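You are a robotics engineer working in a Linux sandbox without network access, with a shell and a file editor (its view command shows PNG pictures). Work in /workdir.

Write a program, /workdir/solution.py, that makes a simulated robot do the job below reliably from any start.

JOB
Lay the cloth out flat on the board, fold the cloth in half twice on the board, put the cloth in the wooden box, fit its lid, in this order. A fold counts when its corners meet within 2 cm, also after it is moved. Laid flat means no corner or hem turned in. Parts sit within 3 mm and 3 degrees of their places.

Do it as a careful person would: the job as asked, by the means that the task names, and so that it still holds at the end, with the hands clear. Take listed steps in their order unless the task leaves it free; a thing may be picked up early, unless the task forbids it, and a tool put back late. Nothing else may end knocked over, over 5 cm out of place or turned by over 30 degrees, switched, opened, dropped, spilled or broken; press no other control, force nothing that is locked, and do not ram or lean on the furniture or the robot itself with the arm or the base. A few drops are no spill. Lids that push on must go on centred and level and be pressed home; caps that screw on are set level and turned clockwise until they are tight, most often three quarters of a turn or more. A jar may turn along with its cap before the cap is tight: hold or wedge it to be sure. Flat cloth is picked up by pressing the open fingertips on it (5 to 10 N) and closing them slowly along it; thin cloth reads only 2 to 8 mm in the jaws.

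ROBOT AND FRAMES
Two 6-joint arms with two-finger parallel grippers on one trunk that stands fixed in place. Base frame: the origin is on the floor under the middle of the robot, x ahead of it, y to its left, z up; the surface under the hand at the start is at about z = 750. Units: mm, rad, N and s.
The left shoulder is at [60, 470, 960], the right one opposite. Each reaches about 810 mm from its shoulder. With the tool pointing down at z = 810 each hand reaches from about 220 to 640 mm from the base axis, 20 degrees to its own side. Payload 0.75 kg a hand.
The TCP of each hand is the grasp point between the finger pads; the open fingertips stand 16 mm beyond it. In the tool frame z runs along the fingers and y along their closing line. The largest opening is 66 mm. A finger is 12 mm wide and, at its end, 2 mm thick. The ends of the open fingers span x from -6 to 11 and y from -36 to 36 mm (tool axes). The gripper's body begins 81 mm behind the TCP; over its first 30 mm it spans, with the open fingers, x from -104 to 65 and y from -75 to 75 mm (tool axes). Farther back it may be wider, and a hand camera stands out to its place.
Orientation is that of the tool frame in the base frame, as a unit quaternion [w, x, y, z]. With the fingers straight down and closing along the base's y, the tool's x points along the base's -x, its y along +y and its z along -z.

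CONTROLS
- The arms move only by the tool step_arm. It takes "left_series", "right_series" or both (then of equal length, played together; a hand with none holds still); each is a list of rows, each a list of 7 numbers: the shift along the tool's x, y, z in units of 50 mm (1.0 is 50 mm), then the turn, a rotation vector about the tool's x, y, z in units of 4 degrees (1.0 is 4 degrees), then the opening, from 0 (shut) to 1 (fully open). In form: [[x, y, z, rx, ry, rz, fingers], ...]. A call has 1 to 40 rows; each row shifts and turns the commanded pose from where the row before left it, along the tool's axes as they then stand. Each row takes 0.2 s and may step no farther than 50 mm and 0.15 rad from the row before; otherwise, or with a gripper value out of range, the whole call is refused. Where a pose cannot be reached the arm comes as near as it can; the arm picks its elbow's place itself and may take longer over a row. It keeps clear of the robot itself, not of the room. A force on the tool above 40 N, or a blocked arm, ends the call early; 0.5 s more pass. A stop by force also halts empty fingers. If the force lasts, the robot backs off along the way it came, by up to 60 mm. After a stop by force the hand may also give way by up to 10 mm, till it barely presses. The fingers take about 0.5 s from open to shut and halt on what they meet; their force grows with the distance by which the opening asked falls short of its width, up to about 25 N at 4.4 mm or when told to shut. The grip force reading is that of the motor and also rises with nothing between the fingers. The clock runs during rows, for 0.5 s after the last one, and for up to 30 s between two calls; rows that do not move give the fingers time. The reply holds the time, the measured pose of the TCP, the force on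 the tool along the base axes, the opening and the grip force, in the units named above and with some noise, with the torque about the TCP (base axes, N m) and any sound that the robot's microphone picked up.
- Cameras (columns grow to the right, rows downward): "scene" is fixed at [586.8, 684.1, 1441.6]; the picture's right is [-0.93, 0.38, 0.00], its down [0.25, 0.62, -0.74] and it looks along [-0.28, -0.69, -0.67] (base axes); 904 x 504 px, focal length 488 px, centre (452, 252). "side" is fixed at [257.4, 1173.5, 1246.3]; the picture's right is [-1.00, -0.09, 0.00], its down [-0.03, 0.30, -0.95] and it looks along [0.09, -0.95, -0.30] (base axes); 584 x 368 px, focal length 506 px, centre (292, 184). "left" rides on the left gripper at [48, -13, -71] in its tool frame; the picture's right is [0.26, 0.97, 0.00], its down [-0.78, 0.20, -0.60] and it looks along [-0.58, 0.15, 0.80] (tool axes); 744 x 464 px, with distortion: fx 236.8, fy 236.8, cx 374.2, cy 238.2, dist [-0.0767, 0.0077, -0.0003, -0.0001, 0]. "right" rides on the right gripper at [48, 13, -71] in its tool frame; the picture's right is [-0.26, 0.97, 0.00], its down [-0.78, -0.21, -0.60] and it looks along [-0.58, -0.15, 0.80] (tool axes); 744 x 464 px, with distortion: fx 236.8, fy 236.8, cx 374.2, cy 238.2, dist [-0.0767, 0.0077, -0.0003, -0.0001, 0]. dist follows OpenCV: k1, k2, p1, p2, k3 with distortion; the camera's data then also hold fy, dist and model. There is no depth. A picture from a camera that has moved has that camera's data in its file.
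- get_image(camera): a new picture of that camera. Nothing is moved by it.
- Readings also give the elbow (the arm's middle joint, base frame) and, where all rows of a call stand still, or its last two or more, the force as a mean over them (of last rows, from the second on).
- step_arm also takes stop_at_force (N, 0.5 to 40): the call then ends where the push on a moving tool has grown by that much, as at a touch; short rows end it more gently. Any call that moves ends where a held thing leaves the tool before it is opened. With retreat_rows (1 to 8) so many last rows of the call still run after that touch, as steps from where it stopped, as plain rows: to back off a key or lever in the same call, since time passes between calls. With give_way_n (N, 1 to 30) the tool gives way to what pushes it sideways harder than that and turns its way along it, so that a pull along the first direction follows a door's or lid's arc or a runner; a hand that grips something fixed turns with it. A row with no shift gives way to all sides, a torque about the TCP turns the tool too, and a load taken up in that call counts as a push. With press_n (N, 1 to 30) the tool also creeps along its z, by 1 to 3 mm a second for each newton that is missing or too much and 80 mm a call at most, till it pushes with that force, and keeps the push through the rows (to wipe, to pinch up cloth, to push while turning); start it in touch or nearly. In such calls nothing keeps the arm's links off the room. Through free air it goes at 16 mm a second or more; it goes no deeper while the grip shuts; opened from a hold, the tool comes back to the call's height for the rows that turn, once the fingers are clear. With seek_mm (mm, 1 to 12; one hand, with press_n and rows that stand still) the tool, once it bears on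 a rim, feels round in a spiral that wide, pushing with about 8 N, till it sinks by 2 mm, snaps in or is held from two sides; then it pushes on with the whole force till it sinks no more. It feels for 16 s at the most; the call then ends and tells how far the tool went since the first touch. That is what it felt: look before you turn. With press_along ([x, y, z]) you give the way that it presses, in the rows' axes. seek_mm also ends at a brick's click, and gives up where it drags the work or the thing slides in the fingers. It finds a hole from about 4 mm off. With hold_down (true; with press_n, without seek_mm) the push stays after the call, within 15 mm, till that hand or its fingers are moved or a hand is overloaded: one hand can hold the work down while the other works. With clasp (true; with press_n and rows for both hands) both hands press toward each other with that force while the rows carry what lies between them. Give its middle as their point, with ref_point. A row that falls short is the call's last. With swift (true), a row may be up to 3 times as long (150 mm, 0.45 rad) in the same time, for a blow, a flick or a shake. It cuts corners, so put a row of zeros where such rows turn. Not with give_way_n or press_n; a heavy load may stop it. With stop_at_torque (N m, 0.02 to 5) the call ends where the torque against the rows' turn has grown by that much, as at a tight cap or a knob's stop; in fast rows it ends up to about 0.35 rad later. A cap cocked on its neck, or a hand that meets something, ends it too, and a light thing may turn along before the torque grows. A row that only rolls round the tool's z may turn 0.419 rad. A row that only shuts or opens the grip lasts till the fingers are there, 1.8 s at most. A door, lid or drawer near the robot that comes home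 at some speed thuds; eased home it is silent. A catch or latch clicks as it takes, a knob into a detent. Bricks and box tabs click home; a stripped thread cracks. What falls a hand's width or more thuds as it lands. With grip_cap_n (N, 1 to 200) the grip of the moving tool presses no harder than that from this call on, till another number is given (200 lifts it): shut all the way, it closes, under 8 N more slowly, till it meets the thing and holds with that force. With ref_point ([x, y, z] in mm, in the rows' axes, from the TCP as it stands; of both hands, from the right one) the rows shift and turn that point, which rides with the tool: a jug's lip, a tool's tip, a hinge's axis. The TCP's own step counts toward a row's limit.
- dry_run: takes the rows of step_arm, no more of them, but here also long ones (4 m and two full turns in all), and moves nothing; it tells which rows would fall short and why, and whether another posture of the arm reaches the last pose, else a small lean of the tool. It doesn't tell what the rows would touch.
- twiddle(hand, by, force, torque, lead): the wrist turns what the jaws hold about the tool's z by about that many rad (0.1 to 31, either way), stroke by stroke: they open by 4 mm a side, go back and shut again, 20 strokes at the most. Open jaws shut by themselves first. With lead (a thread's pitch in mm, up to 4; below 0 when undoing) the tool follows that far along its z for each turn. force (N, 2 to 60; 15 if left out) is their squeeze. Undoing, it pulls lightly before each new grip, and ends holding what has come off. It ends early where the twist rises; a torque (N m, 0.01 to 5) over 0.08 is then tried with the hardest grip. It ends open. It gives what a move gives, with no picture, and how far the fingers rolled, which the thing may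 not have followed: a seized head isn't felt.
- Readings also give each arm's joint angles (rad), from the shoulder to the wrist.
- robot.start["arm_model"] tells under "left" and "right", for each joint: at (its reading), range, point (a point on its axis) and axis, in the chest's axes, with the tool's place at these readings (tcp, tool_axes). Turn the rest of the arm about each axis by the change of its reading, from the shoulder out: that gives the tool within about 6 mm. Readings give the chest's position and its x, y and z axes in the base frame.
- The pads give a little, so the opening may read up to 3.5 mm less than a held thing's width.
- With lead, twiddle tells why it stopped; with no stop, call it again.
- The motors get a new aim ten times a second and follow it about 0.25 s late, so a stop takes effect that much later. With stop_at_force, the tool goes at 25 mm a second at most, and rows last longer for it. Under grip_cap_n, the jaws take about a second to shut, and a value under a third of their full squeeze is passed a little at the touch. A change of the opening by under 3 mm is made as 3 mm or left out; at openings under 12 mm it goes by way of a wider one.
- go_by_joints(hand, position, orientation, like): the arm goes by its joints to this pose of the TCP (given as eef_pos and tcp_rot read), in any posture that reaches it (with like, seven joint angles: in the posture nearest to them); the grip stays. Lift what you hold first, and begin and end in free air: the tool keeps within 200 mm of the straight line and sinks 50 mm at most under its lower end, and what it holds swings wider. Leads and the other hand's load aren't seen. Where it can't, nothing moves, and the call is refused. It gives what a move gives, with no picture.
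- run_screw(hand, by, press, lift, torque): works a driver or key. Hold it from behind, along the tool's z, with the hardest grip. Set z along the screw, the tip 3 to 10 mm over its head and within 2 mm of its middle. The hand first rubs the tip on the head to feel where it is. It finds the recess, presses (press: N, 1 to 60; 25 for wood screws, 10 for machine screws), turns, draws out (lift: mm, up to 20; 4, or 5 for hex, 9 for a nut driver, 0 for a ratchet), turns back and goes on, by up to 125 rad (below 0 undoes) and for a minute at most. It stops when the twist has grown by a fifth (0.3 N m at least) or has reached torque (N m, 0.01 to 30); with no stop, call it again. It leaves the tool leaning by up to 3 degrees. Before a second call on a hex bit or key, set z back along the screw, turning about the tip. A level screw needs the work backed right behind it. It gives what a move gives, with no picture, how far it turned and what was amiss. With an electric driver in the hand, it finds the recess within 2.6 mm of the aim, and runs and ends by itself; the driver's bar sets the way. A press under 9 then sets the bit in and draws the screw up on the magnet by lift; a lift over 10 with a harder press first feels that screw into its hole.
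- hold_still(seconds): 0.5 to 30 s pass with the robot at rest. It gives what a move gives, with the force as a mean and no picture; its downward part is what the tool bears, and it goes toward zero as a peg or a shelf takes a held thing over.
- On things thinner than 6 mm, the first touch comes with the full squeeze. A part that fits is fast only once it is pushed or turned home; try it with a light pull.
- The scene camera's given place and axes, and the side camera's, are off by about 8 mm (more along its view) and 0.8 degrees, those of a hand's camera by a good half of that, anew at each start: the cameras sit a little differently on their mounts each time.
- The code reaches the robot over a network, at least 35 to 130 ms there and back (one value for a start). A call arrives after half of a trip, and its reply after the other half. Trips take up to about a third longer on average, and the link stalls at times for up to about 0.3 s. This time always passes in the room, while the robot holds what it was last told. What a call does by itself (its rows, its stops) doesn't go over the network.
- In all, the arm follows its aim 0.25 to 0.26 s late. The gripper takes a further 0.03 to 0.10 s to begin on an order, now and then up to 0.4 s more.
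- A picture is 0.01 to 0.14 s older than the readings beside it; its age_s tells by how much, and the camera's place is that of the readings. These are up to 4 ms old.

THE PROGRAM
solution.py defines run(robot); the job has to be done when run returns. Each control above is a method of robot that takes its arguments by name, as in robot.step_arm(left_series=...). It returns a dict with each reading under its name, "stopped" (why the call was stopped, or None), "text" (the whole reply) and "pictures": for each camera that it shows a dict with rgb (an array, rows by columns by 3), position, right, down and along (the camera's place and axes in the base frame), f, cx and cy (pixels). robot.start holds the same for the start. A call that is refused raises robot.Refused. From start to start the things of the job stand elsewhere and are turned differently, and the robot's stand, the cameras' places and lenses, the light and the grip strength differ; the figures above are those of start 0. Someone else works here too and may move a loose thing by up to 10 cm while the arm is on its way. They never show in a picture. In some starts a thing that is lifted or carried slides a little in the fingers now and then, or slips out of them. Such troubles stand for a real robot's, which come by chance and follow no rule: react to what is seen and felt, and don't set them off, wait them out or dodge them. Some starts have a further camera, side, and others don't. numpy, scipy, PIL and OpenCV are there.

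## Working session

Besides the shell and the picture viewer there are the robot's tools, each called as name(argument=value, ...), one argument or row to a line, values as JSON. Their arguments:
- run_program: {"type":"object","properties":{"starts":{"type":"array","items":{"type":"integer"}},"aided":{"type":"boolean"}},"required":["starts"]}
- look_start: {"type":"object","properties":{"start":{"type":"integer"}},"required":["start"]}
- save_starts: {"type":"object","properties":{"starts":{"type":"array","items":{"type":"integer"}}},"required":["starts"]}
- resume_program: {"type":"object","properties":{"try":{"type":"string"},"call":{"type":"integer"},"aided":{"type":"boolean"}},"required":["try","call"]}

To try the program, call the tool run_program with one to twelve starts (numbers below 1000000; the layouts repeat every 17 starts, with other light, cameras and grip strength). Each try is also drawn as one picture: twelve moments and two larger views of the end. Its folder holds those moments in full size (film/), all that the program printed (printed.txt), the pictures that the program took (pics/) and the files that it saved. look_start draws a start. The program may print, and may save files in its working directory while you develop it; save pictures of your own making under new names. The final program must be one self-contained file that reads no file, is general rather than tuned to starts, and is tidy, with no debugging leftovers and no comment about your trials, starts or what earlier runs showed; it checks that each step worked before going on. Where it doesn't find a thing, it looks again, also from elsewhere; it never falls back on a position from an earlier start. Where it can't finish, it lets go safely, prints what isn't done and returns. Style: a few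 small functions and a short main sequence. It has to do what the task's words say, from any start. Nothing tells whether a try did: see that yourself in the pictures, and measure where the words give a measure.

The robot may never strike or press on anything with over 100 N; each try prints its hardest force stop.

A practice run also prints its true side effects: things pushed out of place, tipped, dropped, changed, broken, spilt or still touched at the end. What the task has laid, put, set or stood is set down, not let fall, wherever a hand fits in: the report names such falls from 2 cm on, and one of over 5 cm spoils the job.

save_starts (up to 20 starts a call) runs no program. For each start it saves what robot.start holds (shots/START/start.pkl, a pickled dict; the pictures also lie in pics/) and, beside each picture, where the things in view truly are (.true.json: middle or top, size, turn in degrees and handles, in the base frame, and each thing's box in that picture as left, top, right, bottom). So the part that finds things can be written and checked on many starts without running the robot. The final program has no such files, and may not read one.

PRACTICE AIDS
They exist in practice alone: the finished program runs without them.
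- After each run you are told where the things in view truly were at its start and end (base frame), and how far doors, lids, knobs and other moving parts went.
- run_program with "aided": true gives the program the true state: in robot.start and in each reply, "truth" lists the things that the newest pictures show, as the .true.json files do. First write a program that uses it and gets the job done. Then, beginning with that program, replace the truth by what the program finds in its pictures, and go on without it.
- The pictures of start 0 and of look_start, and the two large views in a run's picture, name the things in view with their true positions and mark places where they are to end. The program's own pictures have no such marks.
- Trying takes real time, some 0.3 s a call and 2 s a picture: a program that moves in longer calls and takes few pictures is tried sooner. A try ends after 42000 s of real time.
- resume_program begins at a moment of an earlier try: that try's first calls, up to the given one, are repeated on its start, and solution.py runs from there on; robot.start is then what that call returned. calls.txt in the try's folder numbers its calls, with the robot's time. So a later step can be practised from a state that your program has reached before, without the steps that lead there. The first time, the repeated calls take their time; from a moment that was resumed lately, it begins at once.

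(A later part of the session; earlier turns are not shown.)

View /workdir/tmp/a.png

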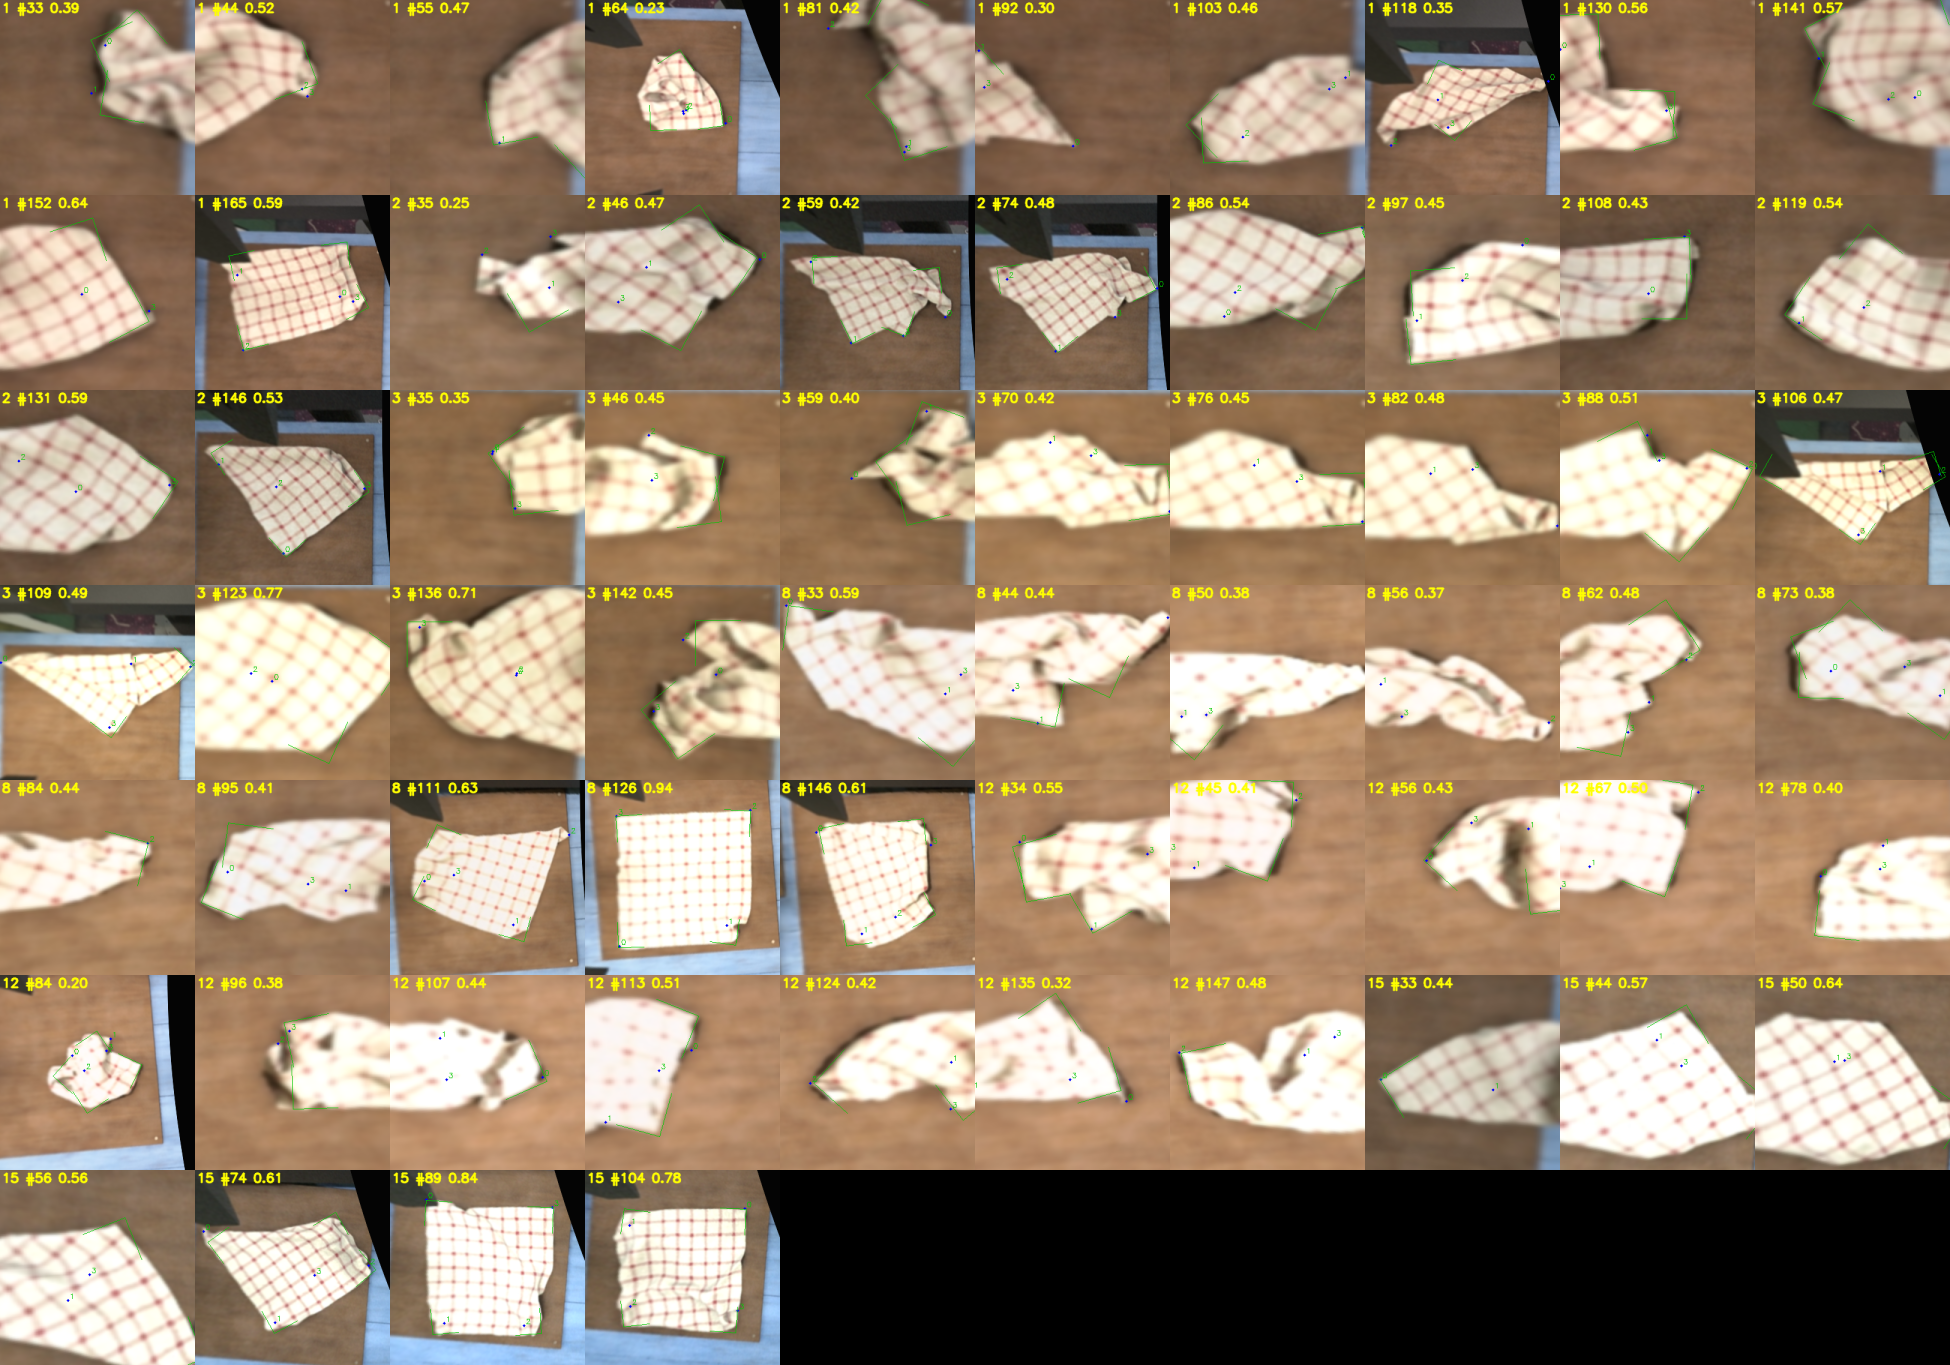

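```bash
cd /workdir && ls src dev dev/v054 tmp && wc -l src/*.py
```

```text
dev:
air.py
base.py
bk.py
bkv.py
e1.py
e10.py
e11.py
e12.py
e13.py
e14.py
e15.py
e16.py
e17.py
e18.py
e19.py
e2.py
e20.py
e21.py
e22.py
e23.py
e24.py
e25.py
e26.py
e27.py
e3.py
e4.py
e5.py
e6.py
e7.py
e8.py
e9.py
kin.py
off.py
old_carryover.py
old_esight.py
old_fcloth.py
old_fcloth2.py
old_fcloth3.py
old_gfold.py
old_gfold2.py
old_gfold3.py
prim.py
spy.py
v054
vis.py

dev/v054:
a_head.py
b_arm.py
c_view.py
d_rig.py
e_sight.py
f_cloth.py
g_fold.py
h_box.py
i_main.py

src:
a_head.py
b_arm.py
c_view.py
d_rig.py
e_sight.py
f_cloth.py
g_fold.py
h_box.py
i_main.py

tmp:
a.png
b.png
c1.pkl
c1.py
cal.py
cal2.py
cal3.py
cal4.py
cal5.py
calfit.pkl
col.py
e.py
f1.py
f2.py
fr.py
fr2.py
g1.py
h1.py
m1.py
p1.py
p2.py
q1.py
r1.py
s1.py
sc0.png
sc1.png
sc2.png
sc3.png
sc4.png
t1.py
t2.py
t3.py
t4.py
tips.pkl
v1.py
v2.py
v3.py
v4.py
v5.py
v6.py
v7.py
z1.py
   81 src/a_head.py
  130 src/b_arm.py
  131 src/c_view.py
  157 src/d_rig.py
  107 src/e_sight.py
  246 src/f_cloth.py
   90 src/g_fold.py
  107 src/h_box.py
   50 src/i_main.py
 1099 total
```

```bash
cd /workdir && cat src/a_head.py src/b_arm.py src/c_view.py
```

```text
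"""Spread a cloth on the board, fold it twice, put it in the wooden box and fit the lid.

Lengths are in mm and angles in rad, in the base frame. A hand's pose is the point between
its fingertips and the tool's rotation matrix.
"""
from collections import namedtuple
from contextlib import contextmanager, suppress
from itertools import combinations, permutations, product, zip_longest

import cv2
import numpy as np
from scipy import ndimage
from scipy.optimize import least_squares
from scipy.spatial.transform import Rotation

BOARD, BOARD_HEIGHT = 420.0, 6.0
CLOTH = 315.0
BOX, BOX_HEIGHT, BOX_DEPTH = 216.0, 45.0, 39.0
LID_HEIGHT, LID_PLATE, KNOB = 14.0, 7.0, 28.0
UPPER_ARM, FOREARM, HAND, FINGER = np.array([59.55, 0.0, 300.0]), 300.0, 215.7, 16.0
X, Y, UP = np.eye(3)
DEG, QUARTER = np.pi / 180, np.pi / 2

Square = namedtuple("Square", "centre yaw")
Corner = namedtuple("Corner", "place inward misfit", defaults=(0.0,))
Step = namedtuple("Step", "tip rot opening", defaults=(None, None, None))


class Trouble(Exception):
    """A step could not be done as planned."""


# ---------------------------------------------------------------- geometry

def turn(vector):
    return cv2.Rodrigues(np.asarray(vector, float))[0]


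def turn_between(first, second):
    return Rotation.from_matrix(first.T @ second).as_rotvec()


def length(vectors):
    return np.linalg.norm(vectors, axis=-1)


def mix(first, second, share):
    return first + (second - first) * share


def heading(angle):
    return np.array([np.cos(angle), np.sin(angle), 0.0])


def bearing(vector):
    return np.arctan2(vector[1], vector[0])


def wrap(angle, period=2 * np.pi):
    return (angle + period / 2) % period - period / 2


def place_on(square, ahead, left, up=0.0):
    """A point given from the middle of a square, along its sides."""
    return square.centre + turn(UP * square.yaw) @ np.array([ahead, left, up], float)


def off_centre(square, points):
    """How far points lie from the middle of a square, along whichever of its sides that is farther."""
    return abs((points - square.centre) @ turn(UP * square.yaw))[..., :2].max(-1)


def shifted(steps, shift):
    return {arm: Step(step.tip + shift, step.rot) for arm, step in steps.items()}


def pointing(yaw, lean=0.0):
    """Fingers down with the camera facing yaw, and the fingertips leant that way."""
    return turn(UP * yaw) @ turn(-Y * lean) @ np.diag([-1.0, 1.0, -1.0])


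# ---------------------------------------------------------------- arms

class Arm:
    """Kinematics of one arm, with the errors of its joints, its foot and its camera."""

    SPREAD = np.r_[np.array([1, .5, .5, 3, 3, 4]) * DEG, 6, 4, 3, 6, 6, 6, [.5 * DEG] * 3, .01, 2, 2]
    BODY = np.array([(x, y * side, z) for side in (1, -1) for x, y, z in (
        (0, 40, 0), (0, 68, -80), (-30, 76, -97), (30, 76, -97), (-104, 25, -100), (68, 25, -90))])

    def __init__(self, name, reading):
        self.name, self.side = name, 1 if name == "left" else -1
        self.shoulder = np.array([60.0, 470.0 * self.side, 960.0])
        self.error = np.zeros(len(self.SPREAD))
        self.read(reading)
        self.aim, self.opening = None, 1.0
        self.goal = Step(*self.pose())
        picture = reading["pictures"][name]
        self.mount = (self.goal.rot.T @ (picture["position"] - self.goal.tip),
                      self.goal.rot.T @ camera_axes(picture))

    def read(self, reading):
        self.joints = np.delete(reading[self.name + "_joint angles"], 2)
        self.joints[[0, 3, 5]] *= -self.side
        self.planned = self.joints
        self.width = reading[self.name + "_width"]
        self.squeeze = reading[self.name + "_grasp_force"]

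    @property
    def holding(self):
        return self.opening == 0 and self.width > .7

    def forward(self, q):
        upper = turn(UP * q[0]) @ turn(Y * q[1])
        fore = upper @ turn(Y * (q[2] - QUARTER))
        rot = fore @ turn(X * q[3]) @ turn(Y * q[4]) @ turn(X * q[5]) @ turn(Y * QUARTER)
        return self.shoulder + upper @ UPPER_ARM + fore[:, 0] * FOREARM + rot[:, 2] * HAND, rot

    def pose(self, joints=None):
        """The true pose at these joint readings."""
        tip, rot = self.forward((self.joints if joints is None else joints) + self.error[:6])
        return tip + self.error[6:9], rot

    def solve(self, tip, rot):
        """The joint readings at a true pose; NaN where it is too far."""
        wrist = tip - self.error[6:9] - rot[:, 2] * HAND - self.shoulder
        out, far, upper = length(wrist[:2]), length(wrist), length(UPPER_ARM)
        if far > upper + FOREARM:
            return np.full(6, np.nan)
        lean = np.arctan2(out, wrist[2])
        lean -= np.arccos((upper ** 2 + far ** 2 - FOREARM ** 2) / (2 * upper * far))
        dip = np.arctan2(upper * np.cos(lean) - wrist[2], out - upper * np.sin(lean))
        lean -= np.arctan2(UPPER_ARM[0], UPPER_ARM[2])
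        m = (turn(UP * bearing(wrist)) @ turn(Y * dip)).T @ rot @ turn(-Y * QUARTER)
        return np.array([bearing(wrist), lean, dip - lean + QUARTER, np.arctan2(m[1, 0], -m[2, 0]),
                         np.arccos(m[0, 0]), np.arctan2(m[0, 1], m[0, 2])]) - self.error[:6]

    def reaches(self, tip, rot):
        """Whether the joints allow a pose and the hand keeps off the robot's base plate."""
        q = self.solve(tip, rot)
        body = tip + self.BODY @ rot.T
        over_plate = (body[:, 0] < 178) & (abs(body[:, 1]) < 660) & (body[:, 2] < 852)
        return bool(q[1] < 1.19 and .55 < q[2] < 2.9 and abs(q[3]) < 2.9 and .25 < q[4] < 2.12
                    and abs(q[5]) < 2.95 and not over_plate.any())

    def step_to(self, tip, rot, opening=None, back=0.0):
        """A step to this pose, or back from it along the fingers, which lean as far as the arm's reach asks."""
        axis = heading(bearing(tip - self.shoulder) - QUARTER)
        for angle in sorted(np.arange(-30, 76, 3) * DEG, key=abs):
            leant = turn(axis * angle) @ rot
            if self.reaches(tip - leant[:, 2] * back, leant):
                return Step(tip - leant[:, 2] * back, leant, opening)
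        raise Trouble(f"the {self.name} hand does not reach {np.round(tip)}")

    def level_step(self, tip, yaw, opening, slack=0, least=0):
        """A step to tip with both fingertips level, facing within slack degrees of yaw; or None."""
        leans = range(least or -36, 46, 3)
        for lean, off in sorted(product(leans, range(-slack, slack + 1, 10)),
                                key=lambda choice: abs(choice[0] - 5) + abs(choice[1])):
            rot = pointing(yaw + off * DEG, lean * DEG)
            if all(self.reaches(tip + UP * up, rot) for up in (-8, 60)):
                return Step(tip, rot, opening)
        return None

    @staticmethod
    def lag(joints, motion):
        """How far friction and weight keep the joints behind their aim in a motion."""
        forward = np.array([.15, -.1 - .5 * joints[1], .13, .2, .13, .2])
        backward = -np.array([.15, 1.34 + 1.3 * joints[1], .9, .2, .35, .2])
        return mix(backward, forward, np.clip(.5 + motion / (.3 * DEG), 0, 1)) * DEG

    def rows(self, aims):
        """The rows of step_arm that lead through these joint angles."""
        poses = [self.forward(aim) for aim in aims]
        return np.array([[*(b - a - (b_rot - a_rot)[:, 2] * FINGER) @ a_rot / 50,
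                          *turn_between(a_rot, b_rot) / (4 * DEG), self.opening]
                         for (a, a_rot), (b, b_rot) in zip(poses, poses[1:])])

    def rows_needed(self, step, speed):
        if step.tip is None:
            return 1
        rows = self.rows(np.linspace(self.planned, self.solve(step.tip, step.rot), 7))
        return int(6 * max(length(rows[:, :3]).max() * 250 / speed, length(rows[:, 3:6]).max() / 1.9) + 1.6)

    def rows_to(self, step, count):
        """Make a step the new goal. Gives its rows, which take up the lag as early as they can."""
        opening, aims = self.opening, [self.aim] * (count + 1)
        self.opening = opening if step.opening is None else step.opening
        if step.tip is not None:
            start, self.planned, self.goal = self.planned, self.solve(step.tip, step.rot), step
            lags = self.aim - start, self.lag(self.planned, self.planned - start)
            for ramp in range(1, count + 1):
                aims = np.linspace(start, self.planned, count + 1)
                aims += mix(*lags, np.minimum(np.arange(count + 1) / ramp, 1)[:, None])
                if (length(self.rows(aims)[:, :6].reshape(-1, 2, 3)) < (1, 2.14)).all():
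                    break
        self.aim, rows = aims[-1], self.rows(aims)
        rows[:, 6] = np.linspace(opening, self.opening, count + 1)[1:]
        return rows.tolist()

    def view(self, picture, joints=None):
        """A picture of this hand's camera, placed where the camera truly is."""
        tip, rot = self.pose(joints)
        place, axes = self.mount
        place = place + self.error[9:12]
        edges = [np.cross(Y, 12 * X - place)]
        edges += [np.cross([24, 0, 60], [8, 29 * side, 0] - place) * side for side in (1, -1)]
        return View(picture, tip + rot @ place, rot @ turn(self.error[12:15]) @ axes, self.error[15:],
                    rot @ np.transpose(edges))


# ---------------------------------------------------------------- pictures

def camera_axes(picture):
    axes = np.column_stack([picture[key] for key in ("right", "down", "along")])
    return Rotation.from_matrix(axes).as_matrix()


def developed(picture):
    return dict(picture, smooth=cv2.GaussianBlur(picture["rgb"].astype(np.float32), (0, 0), .7) + 4)


def warmth(colours):
    """Clearly positive on wood and on the board, clearly negative on the blue table."""
    return np.log(colours[..., 0] / colours[..., 2])


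class View:
    """A picture with the place, axes and lens of its camera."""

    def __init__(self, picture, place, axes, lens_error=(0, 0, 0), fingers=-np.outer(UP, [1, 1, 1])):
        self.image, self.place, self.axes, self.fingers = picture["smooth"], place, axes, fingers
        self.focal = np.array([picture["f"], picture.get("fy", picture["f"])]) * (1 + lens_error[0])
        self.middle = np.array([picture["cx"], picture["cy"]]) - .5 + lens_error[1:]
        self.distortion = np.array(picture.get("dist", np.zeros(5)), float)

    def pixels(self, points):
        seen = (points - self.place) @ self.axes
        x, y = np.moveaxis(seen[..., :2] / np.maximum(seen[..., 2:], 1.0), -1, 0)
        k1, k2, p1, p2, k3 = self.distortion
        r2 = np.minimum(x * x + y * y, 9)
        scale = 1 + r2 * (k1 + r2 * (k2 + r2 * k3)) + 2 * (p1 * y + p2 * x) * (r2 < 9)
        return np.stack([x * scale + p2 * r2, y * scale + p1 * r2], -1) * self.focal + self.middle

    def colours(self, pixels):
        """Colours at a 2-D array of pixels; black outside the picture."""
        pixels = np.clip(pixels, -9, 4000).astype(np.float32)
        return cv2.remap(self.image, pixels, None, cv2.INTER_LINEAR, borderValue=(4, 4, 4))

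    def shows(self, points):
        """Whether points are in the picture, and before the open fingers or between them."""
        pixels = self.pixels(points)
        inside = (pixels > 2) & (pixels < np.array(self.image.shape[1::-1]) - 3)
        free = (points - self.place) @ self.fingers > 0
        return inside.all(-1) & (free[..., 0] | free[..., 1:].all(-1))


def slab_outline(square, size, height, eye):
    """Points on the outline of a square slab as seen from eye, and the outline's direction there."""
    points, ways = [], []
    for out in (heading(square.yaw + k * QUARTER) for k in range(4)):
        middle, way = square.centre + out * size / 2, np.cross(UP, out)
        middle = middle - UP * height * ((eye - middle) @ out > 0)
        points += [middle + way * size * share for share in np.linspace(-.46, .46, 24)]
        ways += [way] * 24
    return np.array(points), np.array(ways)


def find_edges(view, points, ways, reach):
    """Where brown first gives way to blue across an expected outline: found, pixels, normals."""
    pixels = view.pixels(points)
    along = view.pixels(points + ways) - pixels
    normals = along[:, ::-1] * [-1, 1] / (length(along)[:, None] + 1e-9)
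    offsets = np.arange(-reach - 3, reach + 3.1, .5)
    colours = view.colours(pixels[:, None] + offsets[:, None] * normals[:, None])
    warm, tint = warmth(colours), colours[..., 0] - colours[..., 2]
    crossing = (warm[:, :-12] > .3) & (warm[:, 12:] < -.17)
    crossing &= np.arange(crossing.shape[1]) < crossing.argmax(1)[:, None] + 12
    fall = (tint[:, 4:-8] - tint[:, 8:-4]) * crossing
    first = fall.argmax(1)
    profile = np.take_along_axis(tint, first[:, None] + np.arange(13), 1)
    brown = np.clip((profile - profile[:, -1:]) / (profile[:, :1] - profile[:, -1:] + 1e-6), 0, 1)
    shift = offsets[first] + (brown.sum(1) - .5) / 2
    return fall.max(1) > 3, pixels + shift[:, None] * normals, normals


def fit_outlines(model, size, reaches, extra=lambda: ()):
    """Fit the size unknowns of model, which gives (view, points, ways) for each picture.

    The unknowns are in units of their expected spread. Gives them and the edge points that agree.
    """
    def misses(x):
        return np.concatenate([((view.pixels(points) - pixels) * normals).sum(1)[found]
                               for (view, points, _), (found, pixels, normals) in zip(model(x), edges)])

    def cost(x):
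        miss = misses(x) * 8 / reach
        return np.r_[np.sign(miss) * np.sqrt(np.log1p(miss ** 2)), extra(), x]

    x = np.zeros(size)
    for reach in reaches:
        edges = [find_edges(*outline, reach) for outline in model(x)]
        x = least_squares(cost, x, max_nfev=12).x
    return x, int((abs(misses(x)) < 1.5).sum())


def ground(centre, yaw, half, pitch):
    """A level grid of points; its first index runs along yaw and its second to the left of that."""
    line = np.arange(-half, half + 1, pitch, dtype=float)
    return centre + line[:, None, None] * heading(yaw) + line[:, None] * heading(yaw + QUARTER)


def find_square(view, around, half, size, allowed=lambda points: True):
    """The square of this size that is most brown within and most blue around, and its score."""
    best, inner = (-np.inf, None), int(size / 5) | 1
    for yaw in np.arange(0, 90, 3) * DEG:
        points = ground(around, yaw, half, 5)
        colours = view.colours(view.pixels(points))
        brown = (warmth(colours) > .3) & (colours[..., 0] > 1.12 * colours[..., 1]) & allowed(points)
        blue = (warmth(colours) < -.17).astype(float)
        rim = [ndimage.uniform_filter(blue, n) * n * n for n in (inner + 6, inner)]
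        score = ndimage.uniform_filter(brown - blue, inner) + .5 * (rim[0] - rim[1]) / (12 * inner + 36)
        if score.max() > best[0]:
            best = score.max(), Square(points.reshape(-1, 3)[score.argmax()], yaw)
    return best


def fingertip_pixels(views, expected):
    """The inner end of each open finger: the peak of what stays colourless in all these pictures."""
    colour = np.mean([np.ptp(view.image, axis=2) for view in views], 0)
    parts = ndimage.label(colour < .45 * np.median(colour[:150]))[0]
    across = (expected[1] - expected[0]) / length(expected[1] - expected[0])
    found = []
    for (column, row), inward in zip(expected.astype(int) - 45, (across, -across)):
        window = parts[row:row + 90, column:column + 90]
        finger = np.argwhere(window == np.bincount(window.ravel(), minlength=2)[1:].argmax() + 1)[:, ::-1]
        if not len(finger):
            return None
        found.append(finger[(finger @ (across[::-1] * [1, -1] + .7 * inward)).argmax()] + (column, row))
    return np.array(found)
```

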